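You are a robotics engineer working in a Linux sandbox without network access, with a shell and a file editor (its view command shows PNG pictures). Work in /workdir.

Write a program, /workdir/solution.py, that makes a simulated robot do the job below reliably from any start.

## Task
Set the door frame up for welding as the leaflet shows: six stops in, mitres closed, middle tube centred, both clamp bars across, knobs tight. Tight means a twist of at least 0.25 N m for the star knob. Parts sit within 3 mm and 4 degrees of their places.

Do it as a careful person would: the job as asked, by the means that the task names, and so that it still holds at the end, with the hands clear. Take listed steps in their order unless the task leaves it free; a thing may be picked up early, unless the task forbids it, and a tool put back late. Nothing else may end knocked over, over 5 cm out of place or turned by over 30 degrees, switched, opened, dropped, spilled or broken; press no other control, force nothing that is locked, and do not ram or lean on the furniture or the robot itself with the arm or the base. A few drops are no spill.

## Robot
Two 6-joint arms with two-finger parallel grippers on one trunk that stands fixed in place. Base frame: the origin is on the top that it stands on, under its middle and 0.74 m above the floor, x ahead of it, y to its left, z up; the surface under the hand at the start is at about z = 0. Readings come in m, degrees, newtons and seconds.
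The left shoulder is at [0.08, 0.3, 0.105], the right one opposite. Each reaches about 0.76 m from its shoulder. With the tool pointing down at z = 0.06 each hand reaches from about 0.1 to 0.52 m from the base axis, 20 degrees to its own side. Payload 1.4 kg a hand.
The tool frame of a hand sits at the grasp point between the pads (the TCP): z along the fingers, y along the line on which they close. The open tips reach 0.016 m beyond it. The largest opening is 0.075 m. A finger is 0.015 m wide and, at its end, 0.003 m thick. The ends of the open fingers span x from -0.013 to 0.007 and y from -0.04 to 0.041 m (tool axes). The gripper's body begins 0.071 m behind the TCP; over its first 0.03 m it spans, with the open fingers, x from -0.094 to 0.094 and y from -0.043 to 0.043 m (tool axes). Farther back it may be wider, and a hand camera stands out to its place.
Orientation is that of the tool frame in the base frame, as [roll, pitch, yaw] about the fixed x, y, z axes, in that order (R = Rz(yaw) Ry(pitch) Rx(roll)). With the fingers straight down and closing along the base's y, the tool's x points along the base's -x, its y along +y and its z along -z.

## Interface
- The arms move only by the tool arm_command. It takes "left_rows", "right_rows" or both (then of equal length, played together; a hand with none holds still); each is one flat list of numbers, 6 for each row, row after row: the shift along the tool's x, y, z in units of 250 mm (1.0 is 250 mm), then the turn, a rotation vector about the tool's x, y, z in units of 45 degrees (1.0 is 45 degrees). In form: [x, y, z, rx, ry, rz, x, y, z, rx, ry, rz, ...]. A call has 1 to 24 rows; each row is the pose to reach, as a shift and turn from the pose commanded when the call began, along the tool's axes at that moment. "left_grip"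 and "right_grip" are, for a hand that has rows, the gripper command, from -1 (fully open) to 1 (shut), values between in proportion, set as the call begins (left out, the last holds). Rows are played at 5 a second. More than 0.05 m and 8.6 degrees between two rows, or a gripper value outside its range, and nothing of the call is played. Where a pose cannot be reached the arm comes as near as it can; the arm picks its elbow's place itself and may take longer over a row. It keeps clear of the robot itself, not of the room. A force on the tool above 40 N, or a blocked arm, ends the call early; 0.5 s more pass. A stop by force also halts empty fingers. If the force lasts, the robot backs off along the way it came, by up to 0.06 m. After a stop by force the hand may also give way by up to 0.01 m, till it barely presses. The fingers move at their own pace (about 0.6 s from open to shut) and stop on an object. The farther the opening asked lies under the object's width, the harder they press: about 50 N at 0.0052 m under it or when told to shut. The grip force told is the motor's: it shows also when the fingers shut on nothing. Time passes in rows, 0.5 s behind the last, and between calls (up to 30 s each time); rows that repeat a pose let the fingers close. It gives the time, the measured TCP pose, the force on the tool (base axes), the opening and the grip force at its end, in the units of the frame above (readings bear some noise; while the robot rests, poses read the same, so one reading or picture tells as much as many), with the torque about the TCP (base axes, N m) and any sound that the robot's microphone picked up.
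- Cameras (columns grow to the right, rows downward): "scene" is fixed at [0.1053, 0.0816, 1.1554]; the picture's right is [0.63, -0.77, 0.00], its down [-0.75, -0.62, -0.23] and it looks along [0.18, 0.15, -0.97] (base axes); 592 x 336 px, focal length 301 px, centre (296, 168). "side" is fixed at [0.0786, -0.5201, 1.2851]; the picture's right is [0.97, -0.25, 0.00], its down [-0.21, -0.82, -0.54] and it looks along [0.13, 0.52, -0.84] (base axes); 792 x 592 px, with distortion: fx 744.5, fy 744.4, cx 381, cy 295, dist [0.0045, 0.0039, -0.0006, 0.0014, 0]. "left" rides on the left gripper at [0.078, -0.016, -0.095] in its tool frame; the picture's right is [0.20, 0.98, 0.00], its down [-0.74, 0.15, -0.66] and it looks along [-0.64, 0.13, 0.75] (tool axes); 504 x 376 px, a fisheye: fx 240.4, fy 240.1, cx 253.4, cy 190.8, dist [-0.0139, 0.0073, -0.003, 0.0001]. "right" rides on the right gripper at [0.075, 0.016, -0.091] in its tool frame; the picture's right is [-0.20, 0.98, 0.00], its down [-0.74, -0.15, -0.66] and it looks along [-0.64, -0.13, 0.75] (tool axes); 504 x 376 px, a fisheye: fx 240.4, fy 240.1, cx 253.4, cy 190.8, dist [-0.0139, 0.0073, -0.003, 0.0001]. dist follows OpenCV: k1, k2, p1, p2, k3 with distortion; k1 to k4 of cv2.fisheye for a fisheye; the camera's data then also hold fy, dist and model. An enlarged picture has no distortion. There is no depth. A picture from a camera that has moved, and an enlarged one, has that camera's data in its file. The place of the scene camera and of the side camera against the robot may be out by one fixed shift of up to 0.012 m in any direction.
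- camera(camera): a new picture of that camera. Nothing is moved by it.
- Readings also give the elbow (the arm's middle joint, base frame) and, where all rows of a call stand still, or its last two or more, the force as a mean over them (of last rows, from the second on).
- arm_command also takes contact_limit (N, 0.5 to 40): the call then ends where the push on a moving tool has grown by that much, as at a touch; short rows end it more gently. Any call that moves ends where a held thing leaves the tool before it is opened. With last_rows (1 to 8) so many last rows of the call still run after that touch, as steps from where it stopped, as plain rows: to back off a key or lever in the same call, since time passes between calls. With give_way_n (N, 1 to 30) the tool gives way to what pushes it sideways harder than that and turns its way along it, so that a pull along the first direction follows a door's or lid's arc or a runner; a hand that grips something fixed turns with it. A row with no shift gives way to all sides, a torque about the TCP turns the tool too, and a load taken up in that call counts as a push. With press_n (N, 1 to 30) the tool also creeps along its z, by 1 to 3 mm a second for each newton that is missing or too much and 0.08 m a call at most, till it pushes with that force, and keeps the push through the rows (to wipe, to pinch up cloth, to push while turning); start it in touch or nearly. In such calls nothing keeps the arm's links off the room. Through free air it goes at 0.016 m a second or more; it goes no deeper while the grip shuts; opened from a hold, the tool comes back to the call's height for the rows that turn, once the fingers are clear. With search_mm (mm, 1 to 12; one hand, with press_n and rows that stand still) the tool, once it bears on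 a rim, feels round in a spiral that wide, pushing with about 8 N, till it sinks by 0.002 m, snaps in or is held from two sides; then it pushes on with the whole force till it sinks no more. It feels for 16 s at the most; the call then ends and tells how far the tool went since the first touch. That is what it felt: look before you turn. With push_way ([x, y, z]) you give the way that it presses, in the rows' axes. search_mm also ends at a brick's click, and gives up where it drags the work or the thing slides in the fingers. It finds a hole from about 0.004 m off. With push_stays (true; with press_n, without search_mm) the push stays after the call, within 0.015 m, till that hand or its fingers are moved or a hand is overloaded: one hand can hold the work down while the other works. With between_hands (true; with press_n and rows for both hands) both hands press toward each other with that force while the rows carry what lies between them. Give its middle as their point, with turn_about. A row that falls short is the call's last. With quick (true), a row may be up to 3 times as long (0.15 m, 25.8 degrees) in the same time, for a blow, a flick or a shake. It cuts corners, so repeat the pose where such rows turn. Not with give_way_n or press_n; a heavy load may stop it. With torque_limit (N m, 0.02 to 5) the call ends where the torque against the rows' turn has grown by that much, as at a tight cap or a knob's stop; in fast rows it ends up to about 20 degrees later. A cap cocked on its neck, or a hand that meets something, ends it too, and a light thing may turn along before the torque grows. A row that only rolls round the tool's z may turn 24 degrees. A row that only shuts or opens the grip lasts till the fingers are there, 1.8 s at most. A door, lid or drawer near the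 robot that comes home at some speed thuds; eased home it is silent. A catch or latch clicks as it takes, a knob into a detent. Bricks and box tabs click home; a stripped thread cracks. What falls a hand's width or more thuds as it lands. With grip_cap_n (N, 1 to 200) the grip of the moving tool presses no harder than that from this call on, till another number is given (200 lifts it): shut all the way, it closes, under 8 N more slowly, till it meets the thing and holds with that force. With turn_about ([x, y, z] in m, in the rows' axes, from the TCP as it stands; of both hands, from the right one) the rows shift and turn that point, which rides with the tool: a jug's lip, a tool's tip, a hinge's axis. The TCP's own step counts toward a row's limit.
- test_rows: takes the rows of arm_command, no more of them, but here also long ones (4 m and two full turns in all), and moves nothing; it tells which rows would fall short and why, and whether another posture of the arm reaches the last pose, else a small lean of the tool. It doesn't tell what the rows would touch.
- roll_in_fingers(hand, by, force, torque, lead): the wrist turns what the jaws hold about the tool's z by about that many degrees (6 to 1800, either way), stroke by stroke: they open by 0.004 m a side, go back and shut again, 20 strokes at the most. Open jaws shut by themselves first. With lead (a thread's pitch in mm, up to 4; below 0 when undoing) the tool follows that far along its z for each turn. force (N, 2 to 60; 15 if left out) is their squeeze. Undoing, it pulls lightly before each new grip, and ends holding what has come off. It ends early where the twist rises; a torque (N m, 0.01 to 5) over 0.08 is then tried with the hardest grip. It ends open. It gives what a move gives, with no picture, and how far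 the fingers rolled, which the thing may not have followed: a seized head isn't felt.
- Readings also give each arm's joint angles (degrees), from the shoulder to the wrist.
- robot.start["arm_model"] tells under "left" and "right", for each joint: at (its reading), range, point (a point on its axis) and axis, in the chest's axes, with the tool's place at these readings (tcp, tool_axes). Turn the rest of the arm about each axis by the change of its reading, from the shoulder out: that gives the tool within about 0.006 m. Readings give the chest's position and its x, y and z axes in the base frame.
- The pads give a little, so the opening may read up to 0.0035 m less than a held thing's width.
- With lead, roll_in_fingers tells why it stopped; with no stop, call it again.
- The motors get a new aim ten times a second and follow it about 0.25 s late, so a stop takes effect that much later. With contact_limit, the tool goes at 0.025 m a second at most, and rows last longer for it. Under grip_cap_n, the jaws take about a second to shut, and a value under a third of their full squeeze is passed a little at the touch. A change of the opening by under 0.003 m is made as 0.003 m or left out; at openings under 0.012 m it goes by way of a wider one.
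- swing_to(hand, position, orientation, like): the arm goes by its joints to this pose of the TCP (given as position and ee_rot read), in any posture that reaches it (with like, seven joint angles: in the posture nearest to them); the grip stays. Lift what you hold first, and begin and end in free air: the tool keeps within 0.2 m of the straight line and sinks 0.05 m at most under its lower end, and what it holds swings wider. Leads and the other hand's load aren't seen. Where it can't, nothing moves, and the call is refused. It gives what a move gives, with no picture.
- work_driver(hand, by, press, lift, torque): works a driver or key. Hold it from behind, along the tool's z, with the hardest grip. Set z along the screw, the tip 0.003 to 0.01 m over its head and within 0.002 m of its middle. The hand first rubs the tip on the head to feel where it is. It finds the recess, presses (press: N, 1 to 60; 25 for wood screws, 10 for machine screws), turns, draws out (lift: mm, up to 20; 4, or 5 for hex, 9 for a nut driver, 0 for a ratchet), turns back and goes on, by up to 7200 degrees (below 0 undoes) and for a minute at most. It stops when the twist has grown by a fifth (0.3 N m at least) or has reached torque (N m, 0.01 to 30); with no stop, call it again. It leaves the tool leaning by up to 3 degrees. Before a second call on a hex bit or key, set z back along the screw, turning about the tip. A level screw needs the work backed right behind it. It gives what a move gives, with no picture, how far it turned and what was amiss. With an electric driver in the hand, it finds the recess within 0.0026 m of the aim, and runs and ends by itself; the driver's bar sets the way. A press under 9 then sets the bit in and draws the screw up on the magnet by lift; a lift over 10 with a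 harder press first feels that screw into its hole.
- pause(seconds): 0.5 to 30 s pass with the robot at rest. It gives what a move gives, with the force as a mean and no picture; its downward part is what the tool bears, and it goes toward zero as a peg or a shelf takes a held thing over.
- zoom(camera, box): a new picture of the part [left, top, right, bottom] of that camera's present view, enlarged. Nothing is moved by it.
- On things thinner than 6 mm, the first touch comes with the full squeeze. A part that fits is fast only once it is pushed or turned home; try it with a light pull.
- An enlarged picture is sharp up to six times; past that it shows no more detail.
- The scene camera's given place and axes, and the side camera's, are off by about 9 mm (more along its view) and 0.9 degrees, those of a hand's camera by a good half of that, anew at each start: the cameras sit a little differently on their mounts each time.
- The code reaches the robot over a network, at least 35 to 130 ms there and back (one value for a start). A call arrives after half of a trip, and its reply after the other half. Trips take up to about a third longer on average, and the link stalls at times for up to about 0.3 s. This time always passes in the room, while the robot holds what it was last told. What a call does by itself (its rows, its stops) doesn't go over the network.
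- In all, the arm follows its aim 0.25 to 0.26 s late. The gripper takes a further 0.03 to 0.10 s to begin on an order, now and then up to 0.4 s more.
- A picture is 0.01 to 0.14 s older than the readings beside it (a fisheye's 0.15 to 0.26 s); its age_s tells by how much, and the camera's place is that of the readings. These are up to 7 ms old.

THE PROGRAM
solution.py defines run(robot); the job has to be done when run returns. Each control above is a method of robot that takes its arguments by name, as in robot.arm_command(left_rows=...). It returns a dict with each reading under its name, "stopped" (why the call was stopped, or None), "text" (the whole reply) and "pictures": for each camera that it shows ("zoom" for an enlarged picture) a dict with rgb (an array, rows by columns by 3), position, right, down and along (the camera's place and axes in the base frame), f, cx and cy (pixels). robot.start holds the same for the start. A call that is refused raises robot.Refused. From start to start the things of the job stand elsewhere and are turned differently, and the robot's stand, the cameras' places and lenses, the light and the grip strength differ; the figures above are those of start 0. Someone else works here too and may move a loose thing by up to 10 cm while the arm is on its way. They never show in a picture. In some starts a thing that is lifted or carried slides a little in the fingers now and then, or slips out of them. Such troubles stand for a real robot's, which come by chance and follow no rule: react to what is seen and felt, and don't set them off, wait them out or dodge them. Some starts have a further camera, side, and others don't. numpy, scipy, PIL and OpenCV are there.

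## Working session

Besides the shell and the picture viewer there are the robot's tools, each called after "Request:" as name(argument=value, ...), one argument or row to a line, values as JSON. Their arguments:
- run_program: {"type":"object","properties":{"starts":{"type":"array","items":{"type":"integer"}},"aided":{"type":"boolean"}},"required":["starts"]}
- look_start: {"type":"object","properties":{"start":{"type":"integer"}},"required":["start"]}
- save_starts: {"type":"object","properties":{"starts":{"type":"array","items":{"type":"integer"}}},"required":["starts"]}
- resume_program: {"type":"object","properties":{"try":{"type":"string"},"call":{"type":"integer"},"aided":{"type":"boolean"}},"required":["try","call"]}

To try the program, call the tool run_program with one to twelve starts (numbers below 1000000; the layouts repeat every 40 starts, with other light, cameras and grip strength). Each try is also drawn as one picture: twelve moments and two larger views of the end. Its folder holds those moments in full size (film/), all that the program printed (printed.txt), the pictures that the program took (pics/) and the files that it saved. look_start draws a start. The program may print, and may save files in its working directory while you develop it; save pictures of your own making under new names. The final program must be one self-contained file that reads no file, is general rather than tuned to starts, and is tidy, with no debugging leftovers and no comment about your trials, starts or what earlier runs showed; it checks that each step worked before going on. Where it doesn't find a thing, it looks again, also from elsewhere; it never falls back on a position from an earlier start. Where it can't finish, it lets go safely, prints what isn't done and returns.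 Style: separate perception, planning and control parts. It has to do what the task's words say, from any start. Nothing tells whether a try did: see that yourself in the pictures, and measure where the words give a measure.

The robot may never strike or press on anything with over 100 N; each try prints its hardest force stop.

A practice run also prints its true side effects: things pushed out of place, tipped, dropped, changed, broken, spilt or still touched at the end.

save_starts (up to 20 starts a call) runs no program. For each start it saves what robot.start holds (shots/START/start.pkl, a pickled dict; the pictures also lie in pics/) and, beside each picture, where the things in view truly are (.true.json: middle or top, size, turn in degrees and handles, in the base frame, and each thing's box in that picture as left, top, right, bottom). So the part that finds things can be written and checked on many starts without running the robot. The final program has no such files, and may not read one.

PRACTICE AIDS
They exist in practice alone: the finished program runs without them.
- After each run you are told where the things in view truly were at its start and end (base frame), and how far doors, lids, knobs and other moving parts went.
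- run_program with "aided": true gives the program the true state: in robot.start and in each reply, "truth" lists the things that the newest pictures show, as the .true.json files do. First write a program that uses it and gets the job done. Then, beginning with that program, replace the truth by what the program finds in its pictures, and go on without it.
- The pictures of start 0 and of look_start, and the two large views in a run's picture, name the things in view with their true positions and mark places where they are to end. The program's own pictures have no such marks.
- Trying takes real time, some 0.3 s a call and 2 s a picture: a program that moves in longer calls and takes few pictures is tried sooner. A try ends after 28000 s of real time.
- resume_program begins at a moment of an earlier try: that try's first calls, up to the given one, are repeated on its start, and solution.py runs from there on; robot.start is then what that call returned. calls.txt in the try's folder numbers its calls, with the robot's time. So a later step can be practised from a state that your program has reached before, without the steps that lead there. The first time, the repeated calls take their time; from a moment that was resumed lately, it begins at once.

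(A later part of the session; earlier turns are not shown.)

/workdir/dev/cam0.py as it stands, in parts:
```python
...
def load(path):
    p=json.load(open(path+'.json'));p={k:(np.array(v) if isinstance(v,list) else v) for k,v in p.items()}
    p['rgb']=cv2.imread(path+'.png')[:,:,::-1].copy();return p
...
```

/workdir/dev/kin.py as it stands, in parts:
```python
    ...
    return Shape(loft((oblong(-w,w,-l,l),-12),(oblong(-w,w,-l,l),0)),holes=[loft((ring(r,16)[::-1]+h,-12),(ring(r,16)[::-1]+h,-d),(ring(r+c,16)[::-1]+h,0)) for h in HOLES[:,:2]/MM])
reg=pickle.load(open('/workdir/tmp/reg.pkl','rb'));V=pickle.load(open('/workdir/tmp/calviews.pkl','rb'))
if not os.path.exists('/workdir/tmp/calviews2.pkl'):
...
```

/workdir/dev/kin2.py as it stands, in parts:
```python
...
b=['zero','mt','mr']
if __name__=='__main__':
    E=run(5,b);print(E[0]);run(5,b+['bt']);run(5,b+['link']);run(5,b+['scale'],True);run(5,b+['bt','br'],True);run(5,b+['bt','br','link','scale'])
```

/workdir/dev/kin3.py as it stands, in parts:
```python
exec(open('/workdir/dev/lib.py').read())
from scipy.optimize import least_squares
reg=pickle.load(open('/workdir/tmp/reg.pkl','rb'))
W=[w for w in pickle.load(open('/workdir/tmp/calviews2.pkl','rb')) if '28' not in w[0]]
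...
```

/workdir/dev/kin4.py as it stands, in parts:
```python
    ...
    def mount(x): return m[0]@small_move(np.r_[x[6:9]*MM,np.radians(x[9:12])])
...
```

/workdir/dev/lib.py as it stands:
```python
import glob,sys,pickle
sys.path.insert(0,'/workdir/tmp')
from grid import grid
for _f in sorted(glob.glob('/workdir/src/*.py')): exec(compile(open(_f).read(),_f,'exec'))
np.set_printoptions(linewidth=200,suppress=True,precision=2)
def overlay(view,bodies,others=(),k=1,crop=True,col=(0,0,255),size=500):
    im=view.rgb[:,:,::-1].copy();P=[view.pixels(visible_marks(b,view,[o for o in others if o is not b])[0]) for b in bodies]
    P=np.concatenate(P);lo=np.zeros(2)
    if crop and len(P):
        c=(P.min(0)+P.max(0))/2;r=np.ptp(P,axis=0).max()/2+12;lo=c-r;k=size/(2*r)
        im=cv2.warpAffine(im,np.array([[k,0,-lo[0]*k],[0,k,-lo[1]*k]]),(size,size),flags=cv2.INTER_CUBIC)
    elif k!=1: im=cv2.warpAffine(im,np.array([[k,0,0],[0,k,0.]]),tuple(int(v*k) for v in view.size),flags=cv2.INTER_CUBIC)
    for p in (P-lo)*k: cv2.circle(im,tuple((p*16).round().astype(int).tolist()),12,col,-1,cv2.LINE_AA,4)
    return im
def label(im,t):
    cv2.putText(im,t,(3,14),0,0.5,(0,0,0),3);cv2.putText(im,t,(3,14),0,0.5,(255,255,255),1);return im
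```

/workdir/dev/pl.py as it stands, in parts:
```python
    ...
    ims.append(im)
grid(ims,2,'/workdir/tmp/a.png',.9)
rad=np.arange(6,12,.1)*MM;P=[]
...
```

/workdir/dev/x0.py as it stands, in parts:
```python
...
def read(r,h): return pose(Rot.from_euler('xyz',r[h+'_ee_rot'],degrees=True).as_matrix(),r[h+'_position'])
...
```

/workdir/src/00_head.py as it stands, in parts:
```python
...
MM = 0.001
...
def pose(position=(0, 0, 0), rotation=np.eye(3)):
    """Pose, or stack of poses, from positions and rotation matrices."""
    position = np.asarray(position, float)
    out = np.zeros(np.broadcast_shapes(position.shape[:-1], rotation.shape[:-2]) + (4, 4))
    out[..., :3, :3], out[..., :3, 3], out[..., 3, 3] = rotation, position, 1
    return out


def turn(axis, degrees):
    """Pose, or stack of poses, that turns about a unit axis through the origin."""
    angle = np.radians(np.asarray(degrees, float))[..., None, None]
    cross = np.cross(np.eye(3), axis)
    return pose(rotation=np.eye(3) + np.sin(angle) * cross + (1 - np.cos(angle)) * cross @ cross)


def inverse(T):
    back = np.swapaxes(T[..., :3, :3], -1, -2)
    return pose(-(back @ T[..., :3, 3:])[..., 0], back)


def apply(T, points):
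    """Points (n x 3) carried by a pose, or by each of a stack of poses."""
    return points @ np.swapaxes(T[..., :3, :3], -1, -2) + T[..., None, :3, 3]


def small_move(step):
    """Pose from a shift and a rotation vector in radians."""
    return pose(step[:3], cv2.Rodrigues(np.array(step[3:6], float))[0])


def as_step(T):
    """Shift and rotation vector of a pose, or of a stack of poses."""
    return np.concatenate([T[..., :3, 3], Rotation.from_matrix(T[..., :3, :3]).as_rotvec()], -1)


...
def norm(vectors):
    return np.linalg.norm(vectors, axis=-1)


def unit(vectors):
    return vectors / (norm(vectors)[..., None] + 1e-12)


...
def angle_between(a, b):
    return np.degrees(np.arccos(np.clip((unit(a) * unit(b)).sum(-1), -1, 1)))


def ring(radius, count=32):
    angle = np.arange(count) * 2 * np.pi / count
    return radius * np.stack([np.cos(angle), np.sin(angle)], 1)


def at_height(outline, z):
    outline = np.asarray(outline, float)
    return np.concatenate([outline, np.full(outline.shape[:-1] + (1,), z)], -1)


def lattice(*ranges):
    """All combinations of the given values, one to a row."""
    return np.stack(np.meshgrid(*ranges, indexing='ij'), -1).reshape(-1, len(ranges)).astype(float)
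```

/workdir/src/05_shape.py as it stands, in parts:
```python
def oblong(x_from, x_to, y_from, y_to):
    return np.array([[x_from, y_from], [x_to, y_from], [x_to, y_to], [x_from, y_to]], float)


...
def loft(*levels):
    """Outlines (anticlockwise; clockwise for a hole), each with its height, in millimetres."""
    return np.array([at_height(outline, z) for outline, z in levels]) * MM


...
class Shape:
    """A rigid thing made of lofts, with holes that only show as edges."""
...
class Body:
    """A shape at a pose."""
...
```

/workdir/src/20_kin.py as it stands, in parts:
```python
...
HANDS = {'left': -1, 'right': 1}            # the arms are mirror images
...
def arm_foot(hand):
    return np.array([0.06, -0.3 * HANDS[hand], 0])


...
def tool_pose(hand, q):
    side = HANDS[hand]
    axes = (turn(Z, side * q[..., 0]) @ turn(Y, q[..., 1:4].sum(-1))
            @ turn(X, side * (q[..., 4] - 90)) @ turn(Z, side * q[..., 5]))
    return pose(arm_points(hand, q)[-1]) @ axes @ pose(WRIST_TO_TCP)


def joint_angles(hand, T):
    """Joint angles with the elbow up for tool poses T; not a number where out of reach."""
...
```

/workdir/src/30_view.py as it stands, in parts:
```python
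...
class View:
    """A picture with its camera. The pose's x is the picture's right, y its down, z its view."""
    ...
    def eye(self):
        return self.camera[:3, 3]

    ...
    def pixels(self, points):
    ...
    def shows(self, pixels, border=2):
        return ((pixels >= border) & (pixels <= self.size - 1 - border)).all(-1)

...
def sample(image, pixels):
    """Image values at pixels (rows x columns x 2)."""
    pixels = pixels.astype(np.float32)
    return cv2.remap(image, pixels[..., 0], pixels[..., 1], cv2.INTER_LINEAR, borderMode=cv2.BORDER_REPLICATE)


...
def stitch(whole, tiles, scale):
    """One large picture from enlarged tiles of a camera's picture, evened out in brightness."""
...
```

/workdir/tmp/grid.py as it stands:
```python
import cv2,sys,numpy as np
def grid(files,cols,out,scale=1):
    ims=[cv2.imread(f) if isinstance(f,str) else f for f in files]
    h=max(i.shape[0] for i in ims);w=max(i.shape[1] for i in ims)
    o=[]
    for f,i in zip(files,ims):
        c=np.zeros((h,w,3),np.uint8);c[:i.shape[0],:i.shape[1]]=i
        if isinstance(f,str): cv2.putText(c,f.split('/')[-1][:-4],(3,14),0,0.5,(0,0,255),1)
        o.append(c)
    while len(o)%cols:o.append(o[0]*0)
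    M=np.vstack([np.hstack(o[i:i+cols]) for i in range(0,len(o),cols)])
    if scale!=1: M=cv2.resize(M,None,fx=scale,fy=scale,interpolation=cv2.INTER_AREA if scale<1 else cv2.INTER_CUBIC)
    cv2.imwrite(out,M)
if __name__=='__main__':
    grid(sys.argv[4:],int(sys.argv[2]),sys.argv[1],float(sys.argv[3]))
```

```bash
cd /workdir && cat > dev/kin5.py <<'EOF'
exec(open('/workdir/dev/lib.py').read())
from scipy.optimize import least_squares
TRUE={12:(.3491,-.0505),25:(.3492,-.1497)}
def gravity(h,q):
    # torque sign/size of the hand's weight about q5,q6,q7 and links about q2,q4
    T=tool_pose(h,q);c=apply(T,np.array([[-.035,0,-.11]]))[:,0]
    out=[]
    for j in range(6):
        d=np.zeros(6);d[j]=.01
        c2=apply(tool_pose(h,q+d),np.array([[-.035,0,-.11]]))[:,0];out.append(-(c2-c)[:,2]/np.radians(.01))
    return np.array(out).T
NS={'zero':[3]*6,'mt':[6]*3,'mr':[1]*3,'bt':[12]*3,'br':[1]*2,'back':[.5]*6,'flex':[10]*6,'scale':[.03]*6,'sq':[1]*6,'link':[5]*3,'skew':[1]*4}
def run(use,report=()):
  for s0 in TRUE:
    plate,D=pickle.load(open(f'/workdir/runs/014_start{s0}/d.pkl','rb'));pl=pose([*TRUE[s0],.023])
    for h in HANDS:
        q,w,m,cam=[np.array([d[k] for d in D if d[0]==h]) for k in (1,2,3,4)];g=gravity(h,q);g=g-g.mean(0)
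        pr=np.concatenate([NS[k] for k in use])
        def unpack(x):
            s={k:np.zeros(len(NS[k])) for k in NS};i=0
            for k in use: s[k]=x[i:i+len(NS[k])];i+=len(NS[k])
            return s
        def res(x,prior=True):
            s=unpack(x);u=q-q.mean(0)
            d=s['zero']-s['back']*w+s['flex']*g+u*s['scale']+s['sq']*(u/50)**2
            B=pose(arm_foot(h))@small_move(np.r_[s['bt']*MM,np.radians(s['br']),0])@pose(-arm_foot(h))
            e=inverse(B@tool_pose(h,q+d)@m@small_move(np.r_[s['mt']*MM,np.radians(s['mr'])]))@pl@cam
            out=as_step(m@e@inverse(m));out[:,:3]=as_step(e)[:,:3];out=out/np.repeat([MM,np.radians(.25)],3)
            return np.r_[out.ravel(),.5*x/pr] if prior else out
        r=least_squares(res,np.zeros(len(pr)),loss='soft_l1',max_nfev=25);e=res(r.x,False);s=unpack(r.x)
        print(s0,h[0],use[4:],e.std(0)*np.repeat([1,.25],3),*[f'{k}={s[k]*(10 if k=="scale" else 1)}' for k in report])
b=['zero','mt','mr','bt']
if __name__=='__main__':
    run(b);run(b+['back'],['back']);run(b+['back','flex'],['flex']);run(b+['back','scale','sq'],['scale','sq']);run(b+['back','flex','scale','sq'],['flex'])
EOF
python3 dev/kin5.py
```

```text
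12 l [] [0.94 0.84 1.   0.31 0.3  0.27]
12 r [] [0.9  1.08 1.28 0.29 0.25 0.27]
25 l [] [1.31 1.49 1.74 0.35 0.34 0.32]
25 r [] [0.92 0.81 0.96 0.29 0.31 0.32]
12 l ['back'] [0.41 0.51 0.54 0.19 0.19 0.13] back=[0.15 0.08 0.04 0.22 0.28 0.19]
12 r ['back'] [0.51 0.82 0.77 0.19 0.16 0.14] back=[0.17 0.09 0.02 0.17 0.22 0.16]
25 l ['back'] [0.66 0.88 1.   0.17 0.2  0.19] back=[0.16 0.17 0.03 0.24 0.28 0.24]
25 r ['back'] [0.46 0.58 0.54 0.14 0.17 0.15] back=[0.16 0.1  0.03 0.23 0.23 0.22]
12 l ['back', 'flex'] [0.41 0.47 0.52 0.15 0.15 0.12] flex=[0.   1.15 0.64 3.63 8.43 9.78]
12 r ['back', 'flex'] [0.49 0.76 0.73 0.16 0.16 0.14] flex=[ 0.    2.07  1.61  2.33  0.62 -4.95]
25 l ['back', 'flex'] [0.64 0.93 0.92 0.17 0.19 0.19] flex=[ 0.    2.06 -0.14  0.54  1.02  2.62]
25 r ['back', 'flex'] [0.45 0.58 0.45 0.12 0.15 0.14] flex=[  0.     1.02   1.11   5.03  -2.36 -11.04]
12 l ['back', 'scale', 'sq'] [0.39 0.47 0.5  0.15 0.16 0.12] scale=[ 0.01  0.01 -0.05 -0.11 -0.07 -0.01] sq=[-0.03 -0.16  0.04 -0.06  0.08  0.  ]
12 r ['back', 'scale', 'sq'] [0.51 0.78 0.73 0.17 0.16 0.12] scale=[ 0.01  0.06 -0.02 -0.08 -0.   -0.  ] sq=[ 0.03  0.66 -0.68 -0.62 -0.02  0.03]
25 l ['back', 'scale', 'sq'] [0.65 0.88 0.86 0.16 0.18 0.17] scale=[ 0.04  0.18  0.07 -0.03 -0.   -0.  ] sq=[-0.01  1.62 -0.7   0.38  0.08  0.02]
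25 r ['back', 'scale', 'sq'] [0.42 0.58 0.45 0.12 0.15 0.13] scale=[ 0.03 -0.01 -0.04 -0.14  0.02 -0.01] sq=[ 0.1   0.04  0.68 -1.03  0.09  0.  ]
12 l ['back', 'flex', 'scale', 'sq'] [0.41 0.46 0.5  0.12 0.15 0.12] flex=[ 0.   -0.56  2.7  -1.88 18.67 -5.05]
12 r ['back', 'flex', 'scale', 'sq'] [0.48 0.78 0.7  0.15 0.16 0.12] flex=[ 0.    2.9   0.69  5.4   1.38 -8.78]
25 l ['back', 'flex', 'scale', 'sq'] [0.64 0.89 0.86 0.16 0.18 0.17] flex=[ 0.   -1.71  4.33 -4.61 -3.54 -0.61]
25 r ['back', 'flex', 'scale', 'sq'] [0.44 0.57 0.44 0.12 0.14 0.13] flex=[ 0.    1.91 -0.75  4.15 -8.32 -7.02]
```

```bash
cd /workdir && cat > dev/kin6.py <<'EOF'
exec(open('/workdir/dev/kin5.py').read().split("def run(")[0])
import cv2
canvas=np.full((4*330,6*330,3),255,np.uint8);row=0
for s0 in TRUE:
    plate,D=pickle.load(open(f'/workdir/runs/014_start{s0}/d.pkl','rb'));pl=pose([*TRUE[s0],.023])
    for h in HANDS:
        q,w,m,cam=[np.array([d[k] for d in D if d[0]==h]) for k in (1,2,3,4)]
        pr=np.array([3]*6+[6]*3+[1]*3+[12]*3+[.5]*6)
        def res(x,prior=True):
            T=pose(x[12:15]*MM)@tool_pose(h,q+x[:6]-x[15:]*w);U=pl@cam@inverse(m@small_move(np.r_[x[6:9]*MM,np.radians(x[9:12])]))
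            if not prior:return T,U
            return np.r_[(as_step(inverse(T@m)@U@m)/np.repeat([MM,np.radians(.25)],3)).ravel(),.5*x/pr]
        x=least_squares(res,np.zeros(21),loss='soft_l1',max_nfev=25).x;T,U=res(x,False)
        dq=joint_angles(h,pose(-x[12:15]*MM)@U)-(q+x[:6]-x[15:]*w);dp=(U-T)[:,:3,3]*1e3
        print(s0,h,'mean-of-pair',((dq[::2]+dq[1::2])/2).std(0),'half-diff',((dq[::2]-dq[1::2])/2).std(0),'tcp',((dp[::2]+dp[1::2])/2).std(0),((dp[::2]-dp[1::2])/2).std(0))
        for j in range(6):
            lo,hi=q[:,j].min(),q[:,j].max();cv2.putText(canvas,'%d..%d'%(lo,hi),(j*330+5,row*330+15),0,.5,0);cv2.line(canvas,(j*330,row*330+165),(j*330+320,row*330+165),(200,200,200))
            for a,b,c in zip(q[:,j],dq[:,j],w[:,j]):cv2.circle(canvas,(int(j*330+10+300*(a-lo)/(hi-lo)),int(row*330+165-b*250)),3,(0,0,255) if c>0 else (255,0,0),-1)
        row+=1
cv2.imwrite('/workdir/tmp/a.png',canvas)
EOF
python3 dev/kin6.py
```

```text
12 left mean-of-pair [0.06 0.2  0.33 0.26 0.17 0.09] half-diff [0.03 0.11 0.13 0.11 0.1  0.08] tcp [0.37 0.3  0.57] [0.24 0.33 0.43]
12 right mean-of-pair [0.07 0.15 0.32 0.24 0.12 0.15] half-diff [0.03 0.05 0.05 0.09 0.06 0.07] tcp [0.45 0.51 1.12] [0.32 0.26 0.26]
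25 left mean-of-pair [0.05 0.18 0.35 0.3  0.11 0.18] half-diff [0.03 0.11 0.16 0.11 0.1  0.1 ] tcp [0.45 0.39 1.23] [0.45 0.31 0.6 ]
25 right mean-of-pair [0.07 0.12 0.19 0.16 0.12 0.12] half-diff [0.03 0.04 0.07 0.1  0.07 0.07] tcp [0.5  0.37 0.56] [0.35 0.23 0.27]
```

View /workdir/tmp/a.png

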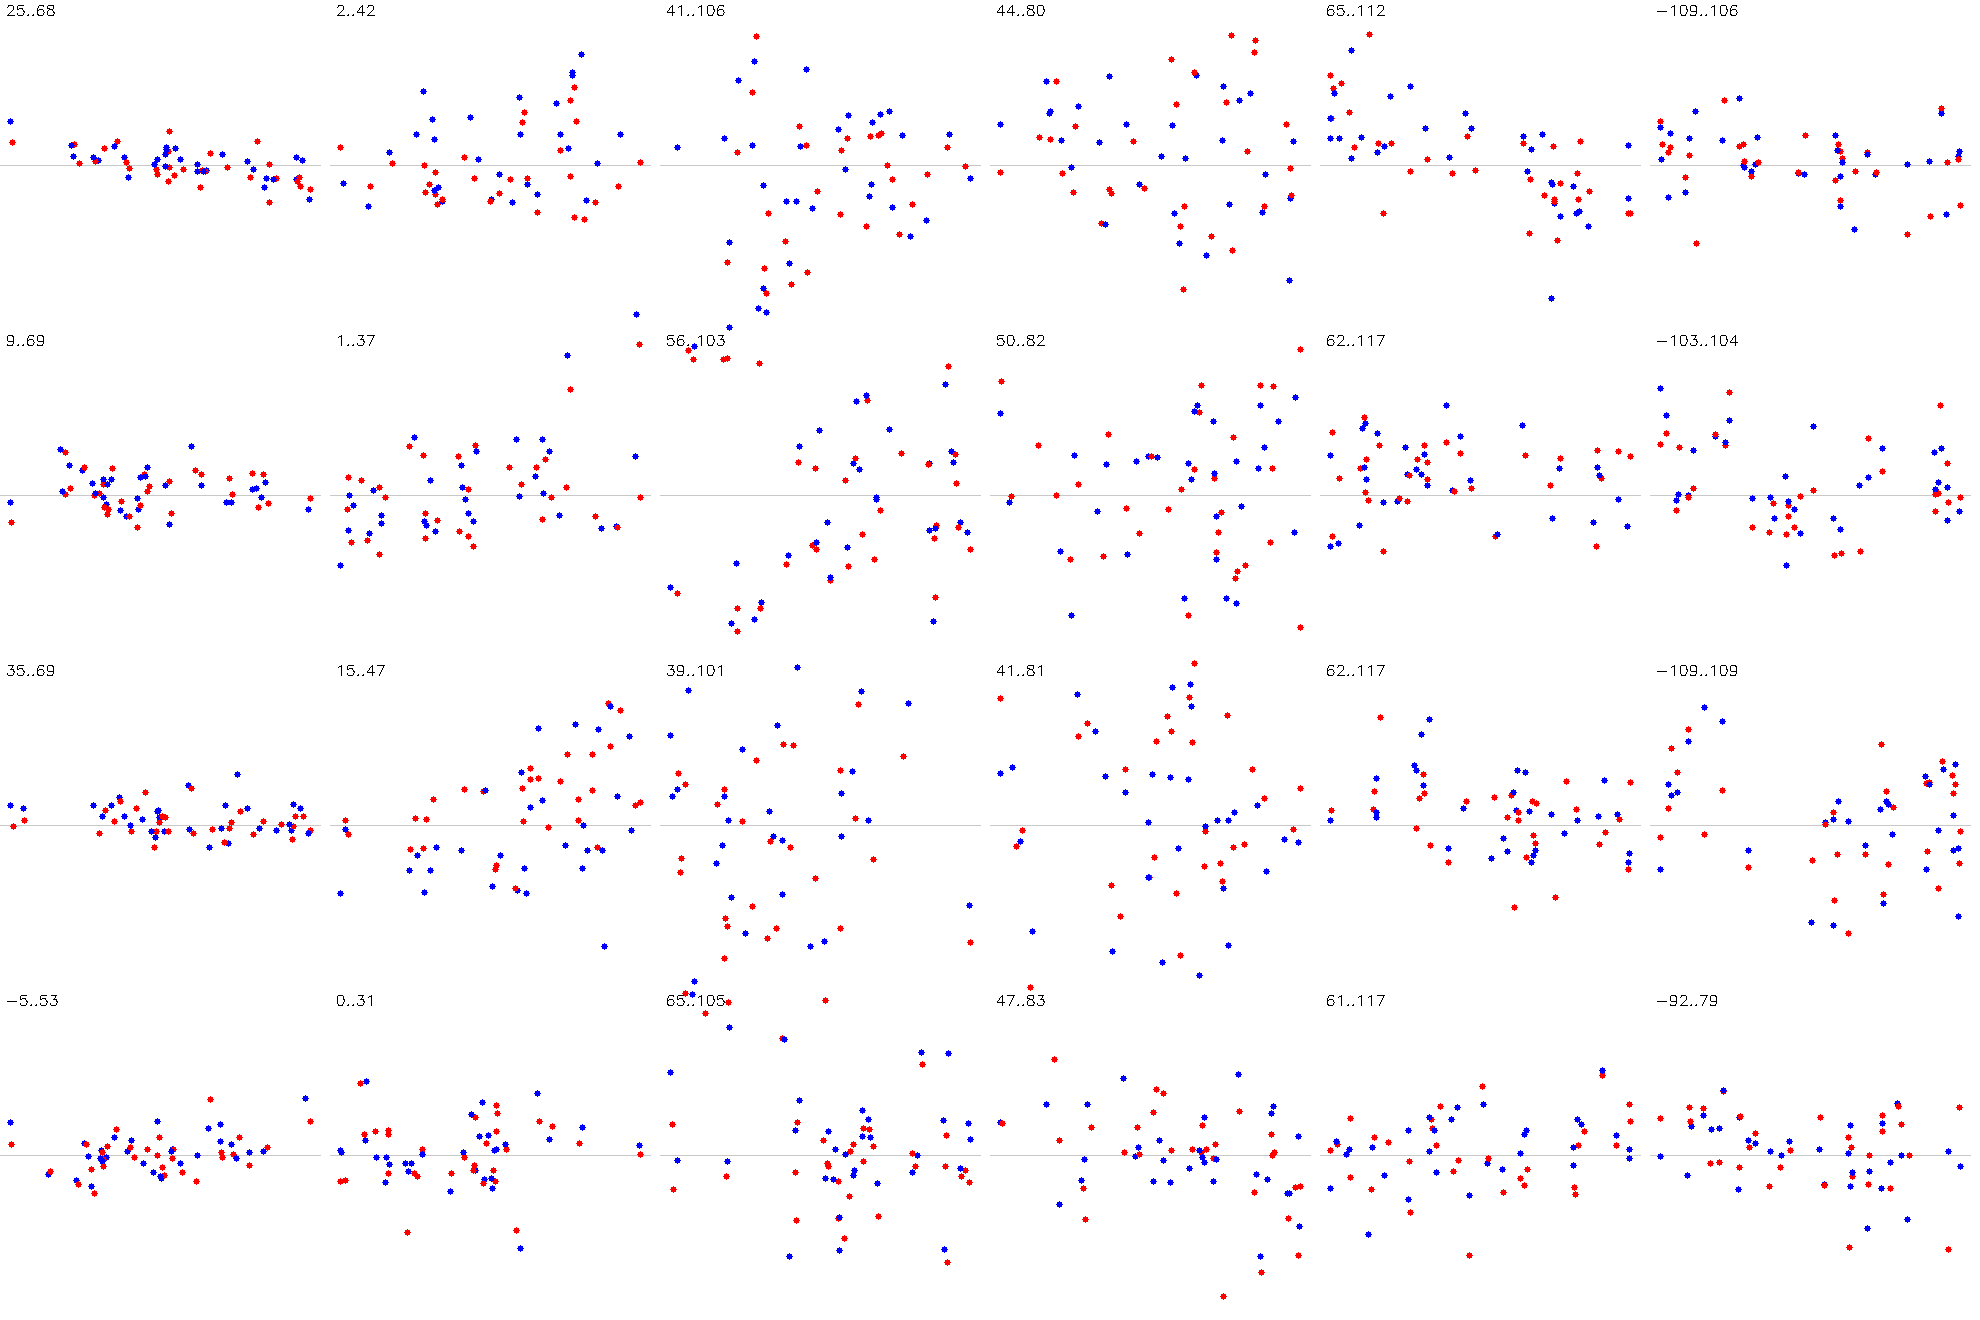

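```bash
cd /workdir
cat > tmp/v5.py <<'EOF'
exec(open('/workdir/dev/lib.py').read())
reg=pickle.load(open('/workdir/tmp/reg.pkl','rb'));ims=[]
for f in [k for k in sorted(reg) if '28' not in k][:4]:
    D=pickle.load(open(f,'rb'));pl=reg[f][0].copy();pl[2,3]=.023;v=View(stitch(*D['scene'],3),inverse(pl)@reg[f][1])
    print(f,v.eye*1e3)
    r=.0003;g=at_height(lattice(np.arange(.12,-.12,-r),np.arange(-.13,-.38,-r)),0).reshape(800,-1,3)
    im=sample(v.rgb,v.pixels(g))[:,:,::-1].copy()
    for x in range(-120,121,20):cv2.line(im,(0,int((.12-x*MM)/r)),(15,int((.12-x*MM)/r)),(0,0,255));cv2.putText(im,str(x),(17,int((.12-x*MM)/r)+4),0,.4,(0,0,255))
    for y in range(-140,-381,-20):cv2.line(im,(int((-.13-y*MM)/r),0),(int((-.13-y*MM)/r),15),(0,0,255));cv2.putText(im,str(y),(int((-.13-y*MM)/r)-15,28),0,.4,(0,0,255))
    ims.append(im)
grid(ims,2,'/workdir/tmp/a.png')
V=pickle.load(open('/workdir/tmp/calviews.pkl','rb'))
# stud height by triangulation: average of views on the plane x=0
acc=[]
for f,h,q,m,p,cam in V:
    v=View(p,cam)
    for y in(.05,-.05):
        d=v.eye-[0,y,0]
        if 50<angle_between(d,Z)<62 and norm(d)<.25:
            t=unit(np.cross(Z,d));g=lattice(np.arange(.075,-.01,-.0002),np.arange(-.012,.012,.0002));P=np.array([0,y,0])+g[:,:1]*Z+g[:,1:]*t
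            px=v.pixels(P)
            if v.shows(px).all(): acc.append((v.focal[0]/norm(d),sample(v.rgb,px.reshape(425,-1,2))[:,:,::-1].copy(),angle_between(d,Z)))
acc.sort(key=lambda a:-a[0]);print([round(a[2]) for a in acc[:8]])
ims=[a[1] for a in acc[:8]]
for im in ims:
    for z in range(0,75,10):cv2.line(im,(0,int((75-z)*5)),(12,int((75-z)*5)),(0,0,255));cv2.putText(im,str(z),(13,int((75-z)*5)+4),0,.35,(0,0,255))
grid(ims,8,'/workdir/tmp/b.png',1.6)
EOF
python3 tmp/v5.py
```

```text
/workdir/runs/012_start1/d.pkl [-238.67  231.09 1090.94]
/workdir/runs/013_start10/d.pkl [-410.93  100.15 1101.21]
/workdir/runs/013_start12/d.pkl [-420.72 -123.85 1060.05]
/workdir/runs/013_start13/d.pkl [-553.95   48.88 1463.75]
[53, 55, 52, 53, 53]
```

View /workdir/tmp/a.png

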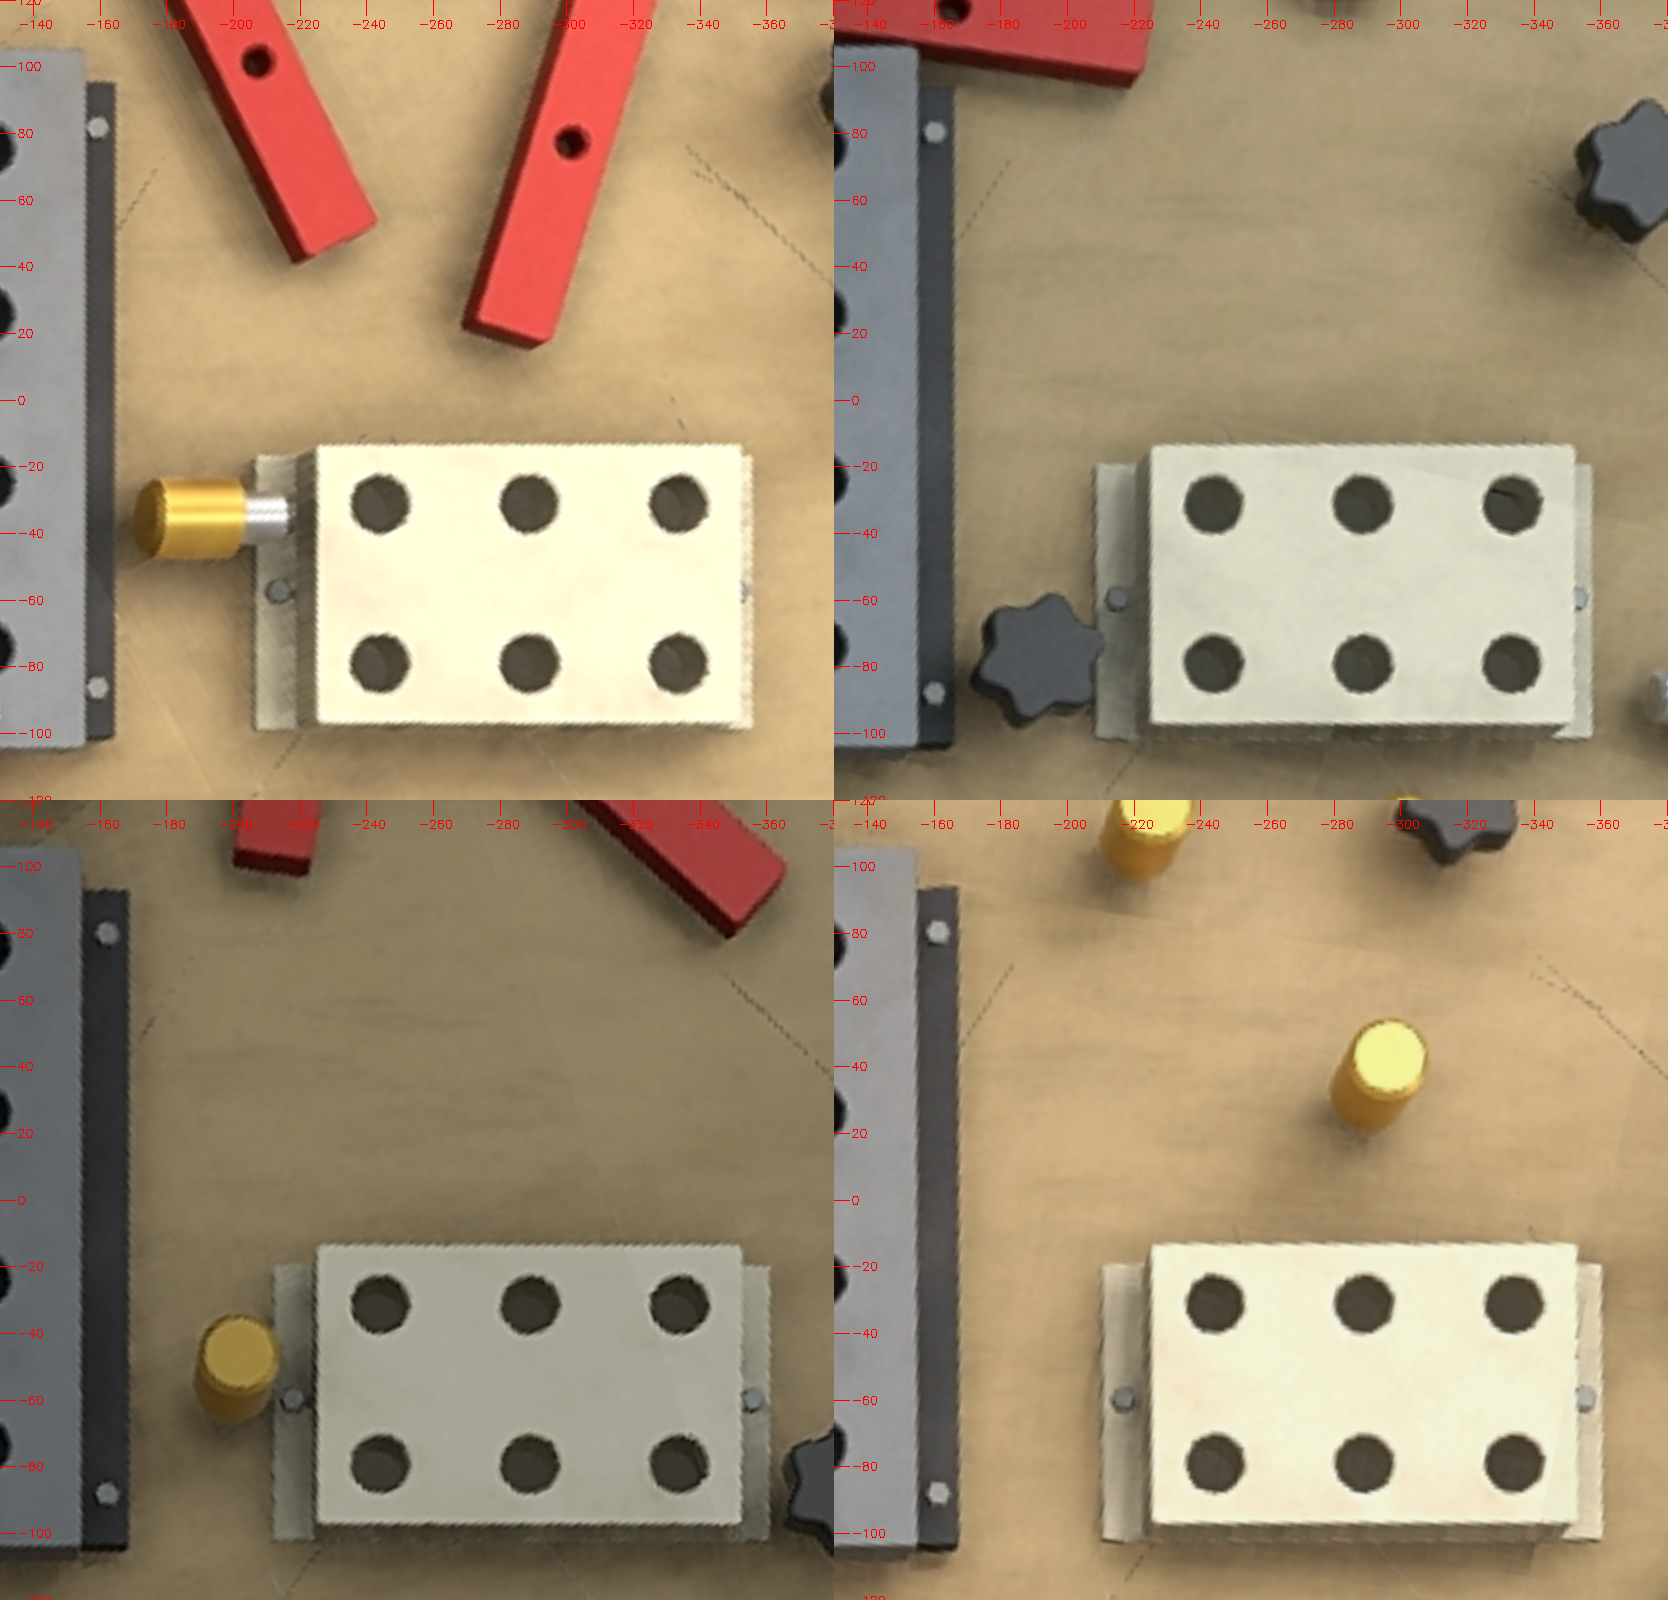

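View /workdir/tmp/b.png

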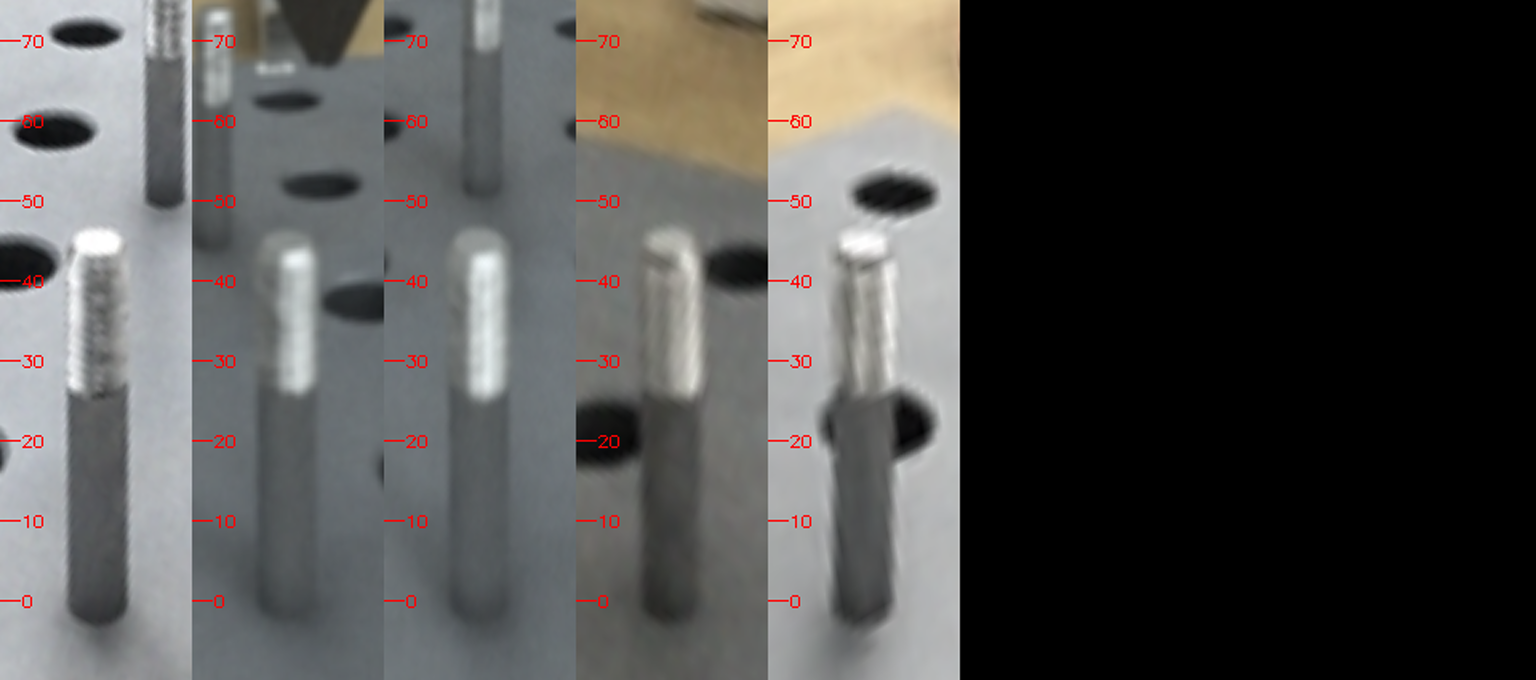

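```bash
cd /workdir && python3 - <<'EOF'
s=open('src/00_head.py').read().rstrip()+"\n\n\n"
open('src/00_head.py','w').write(s)
EOF
cat > src/10_things.py <<'EOF'
# ======================================================================================
# Models of the things
# ======================================================================================

def block(x_from, x_to, y_from, y_to, z_from, z_to):
    outline = oblong(x_from, x_to, y_from, y_to)
    return loft((outline, z_from), (outline, z_to))


def lathe(*profile, at=(0, 0), count=32):
    """A round loft from radii, each with its height."""
    return loft(*((ring(radius, count) + at, z) for radius, z in profile))


def bore(*profile, at=(0, 0)):
    return lathe(*profile, at=at, count=16)[:, ::-1]


def tube(length, mitre):
    """A square tube along x; its long side faces +y."""
    def outline(inset):
        outer, inner = length / 2 - inset * mitre / 20, length / 2 - mitre + inset * mitre / 20
        return [[-inner, inset - 10], [inner, inset - 10], [outer, 10 - inset], [-outer, 10 - inset]]
    return Shape(loft((outline(1), -10), (outline(0), -9), (outline(0), 9), (outline(1), 10)))


def star_knob():
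    star = ring(1, 48) * (17.8 + 2.2 * np.cos(np.arange(48) * np.pi / 4))[:, None]
    return Shape(lathe((9, -14.5), (9, 1.5)), loft((star, 1.5), (star, 13.2), (0.93 * star, 14.5)))


# The plate's frame lies in the middle of its top: x from row 1 to row 4, y from column F to A.
PLATE_TOP = 0.023
HOLE_NAMES = [column + row for column in 'ABCDEF' for row in '1234']
HOLES = at_height(lattice(2.5 - np.arange(6), np.arange(4) - 1.5)[:, ::-1] * 0.05, 0)
STUDS, STUD_TOP = np.array([[0, 0.05, 0], [0, -0.05, 0]]), 0.0445
PLATE = Shape(block(-105, 105, -155, 155, -17, 0), block(-100, 100, -169, 169, -23, -17),
              holes=[bore((8.1, -17), (8.1, -1), (9.1, 0), at=hole[:2] / MM) for hole in HOLES])
STUD = Shape(lathe((3.8, 0), (3.8, 43.5), (3, STUD_TOP / MM), count=16))
RACK_TOP = 0.022
RACK_HOLES = at_height(lattice([-0.024, 0.024], [-0.045, 0, 0.045]), 0)
RACK = Shape(block(-42, 42, -64, 64, -19, 0), block(-42, 42, -76, 76, -22, -19),
             holes=[bore((8.5, -15), (8.5, 0), at=hole[:2] / MM) for hole in RACK_HOLES])
# The leaflet's frame lies in the middle of its board's lower edge, x pointing under the board.
LEAFLET = Shape(loft((oblong(0, 140, -210, 210), 0), (oblong(132, 140, -210, 210), 265)),
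                loft((oblong(100, 193, -150, 150), 0), (oblong(100, 140, -150, 150), 230)))

STOP_SHAPE = Shape(lathe((6.5, -20.5), (8, -19), (8, -5.5)), lathe((12, -5.5), (12, 18), (9.5, 20.5)))
BAR_SHAPE = Shape(block(-60, 60, -12, 12, -6, 6), holes=[bore((5.75, -6), (4.75, -5), (4.75, 5), (5.75, 6))])


EOF
cat > tmp/v6.py <<'EOF'
exec(open('/workdir/dev/lib.py').read())
reg=pickle.load(open('/workdir/tmp/reg.pkl','rb'));ims=[]
for f in [k for k in sorted(reg) if any(s in k for s in('t10','t13'))]:
    D=pickle.load(open(f,'rb'));pl=reg[f][0].copy();pl[2,3]=.023;v=View(stitch(*D['scene'],3),reg[f][1])
    t=[t for t in D['truth']+D['truth2'] if 'leaf' in t['name']][0];print(t)
    B=[Body(LEAFLET,pose([*t['centre'][:2],0])@turn(Z,t['yaw']+90)@pose([-.0965,0,0])),Body(PLATE,pl),Body(RACK,pl@pose([-.055,-.289,-.001]))]
    B+=[Body(Shape(lathe((50,0),(50,30)),lathe((16,30),(16,700))),np.eye(4))]+[Body(Shape(block(-36,36,-100,100,0,5),lathe((40,5),(40,140))),pose([.06,y,0])) for y in(.3,-.3)]
    im=overlay(v,B,crop=False)
    for p in v.pixels(np.r_[at_height(lattice([0,.78],np.arange(-1,1,.02)),0),at_height(lattice(np.arange(0,.78,.02),pl[1,3]+np.array([-.7,.7])),0)]): cv2.circle(im,tuple(int(a) for a in p),2,(255,0,0),-1)
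    ims.append(im)
grid(ims,1,'/workdir/tmp/a.png')
EOF
python3 tmp/v6.py
```

```text
{'name': 'door frame leaflet', 'centre': [0.609, 0.225, 0.133], 'size': [0.42, 0.193, 0.265], 'yaw': -91.0, 'tilt': 0, 'foot_top_z': [0.0, 0.265]}
{'name': 'door frame leaflet', 'centre': [0.646, 0.252, 0.133], 'size': [0.42, 0.193, 0.265], 'yaw': -90.0, 'tilt': 0, 'foot_top_z': [0.0, 0.265]}
```

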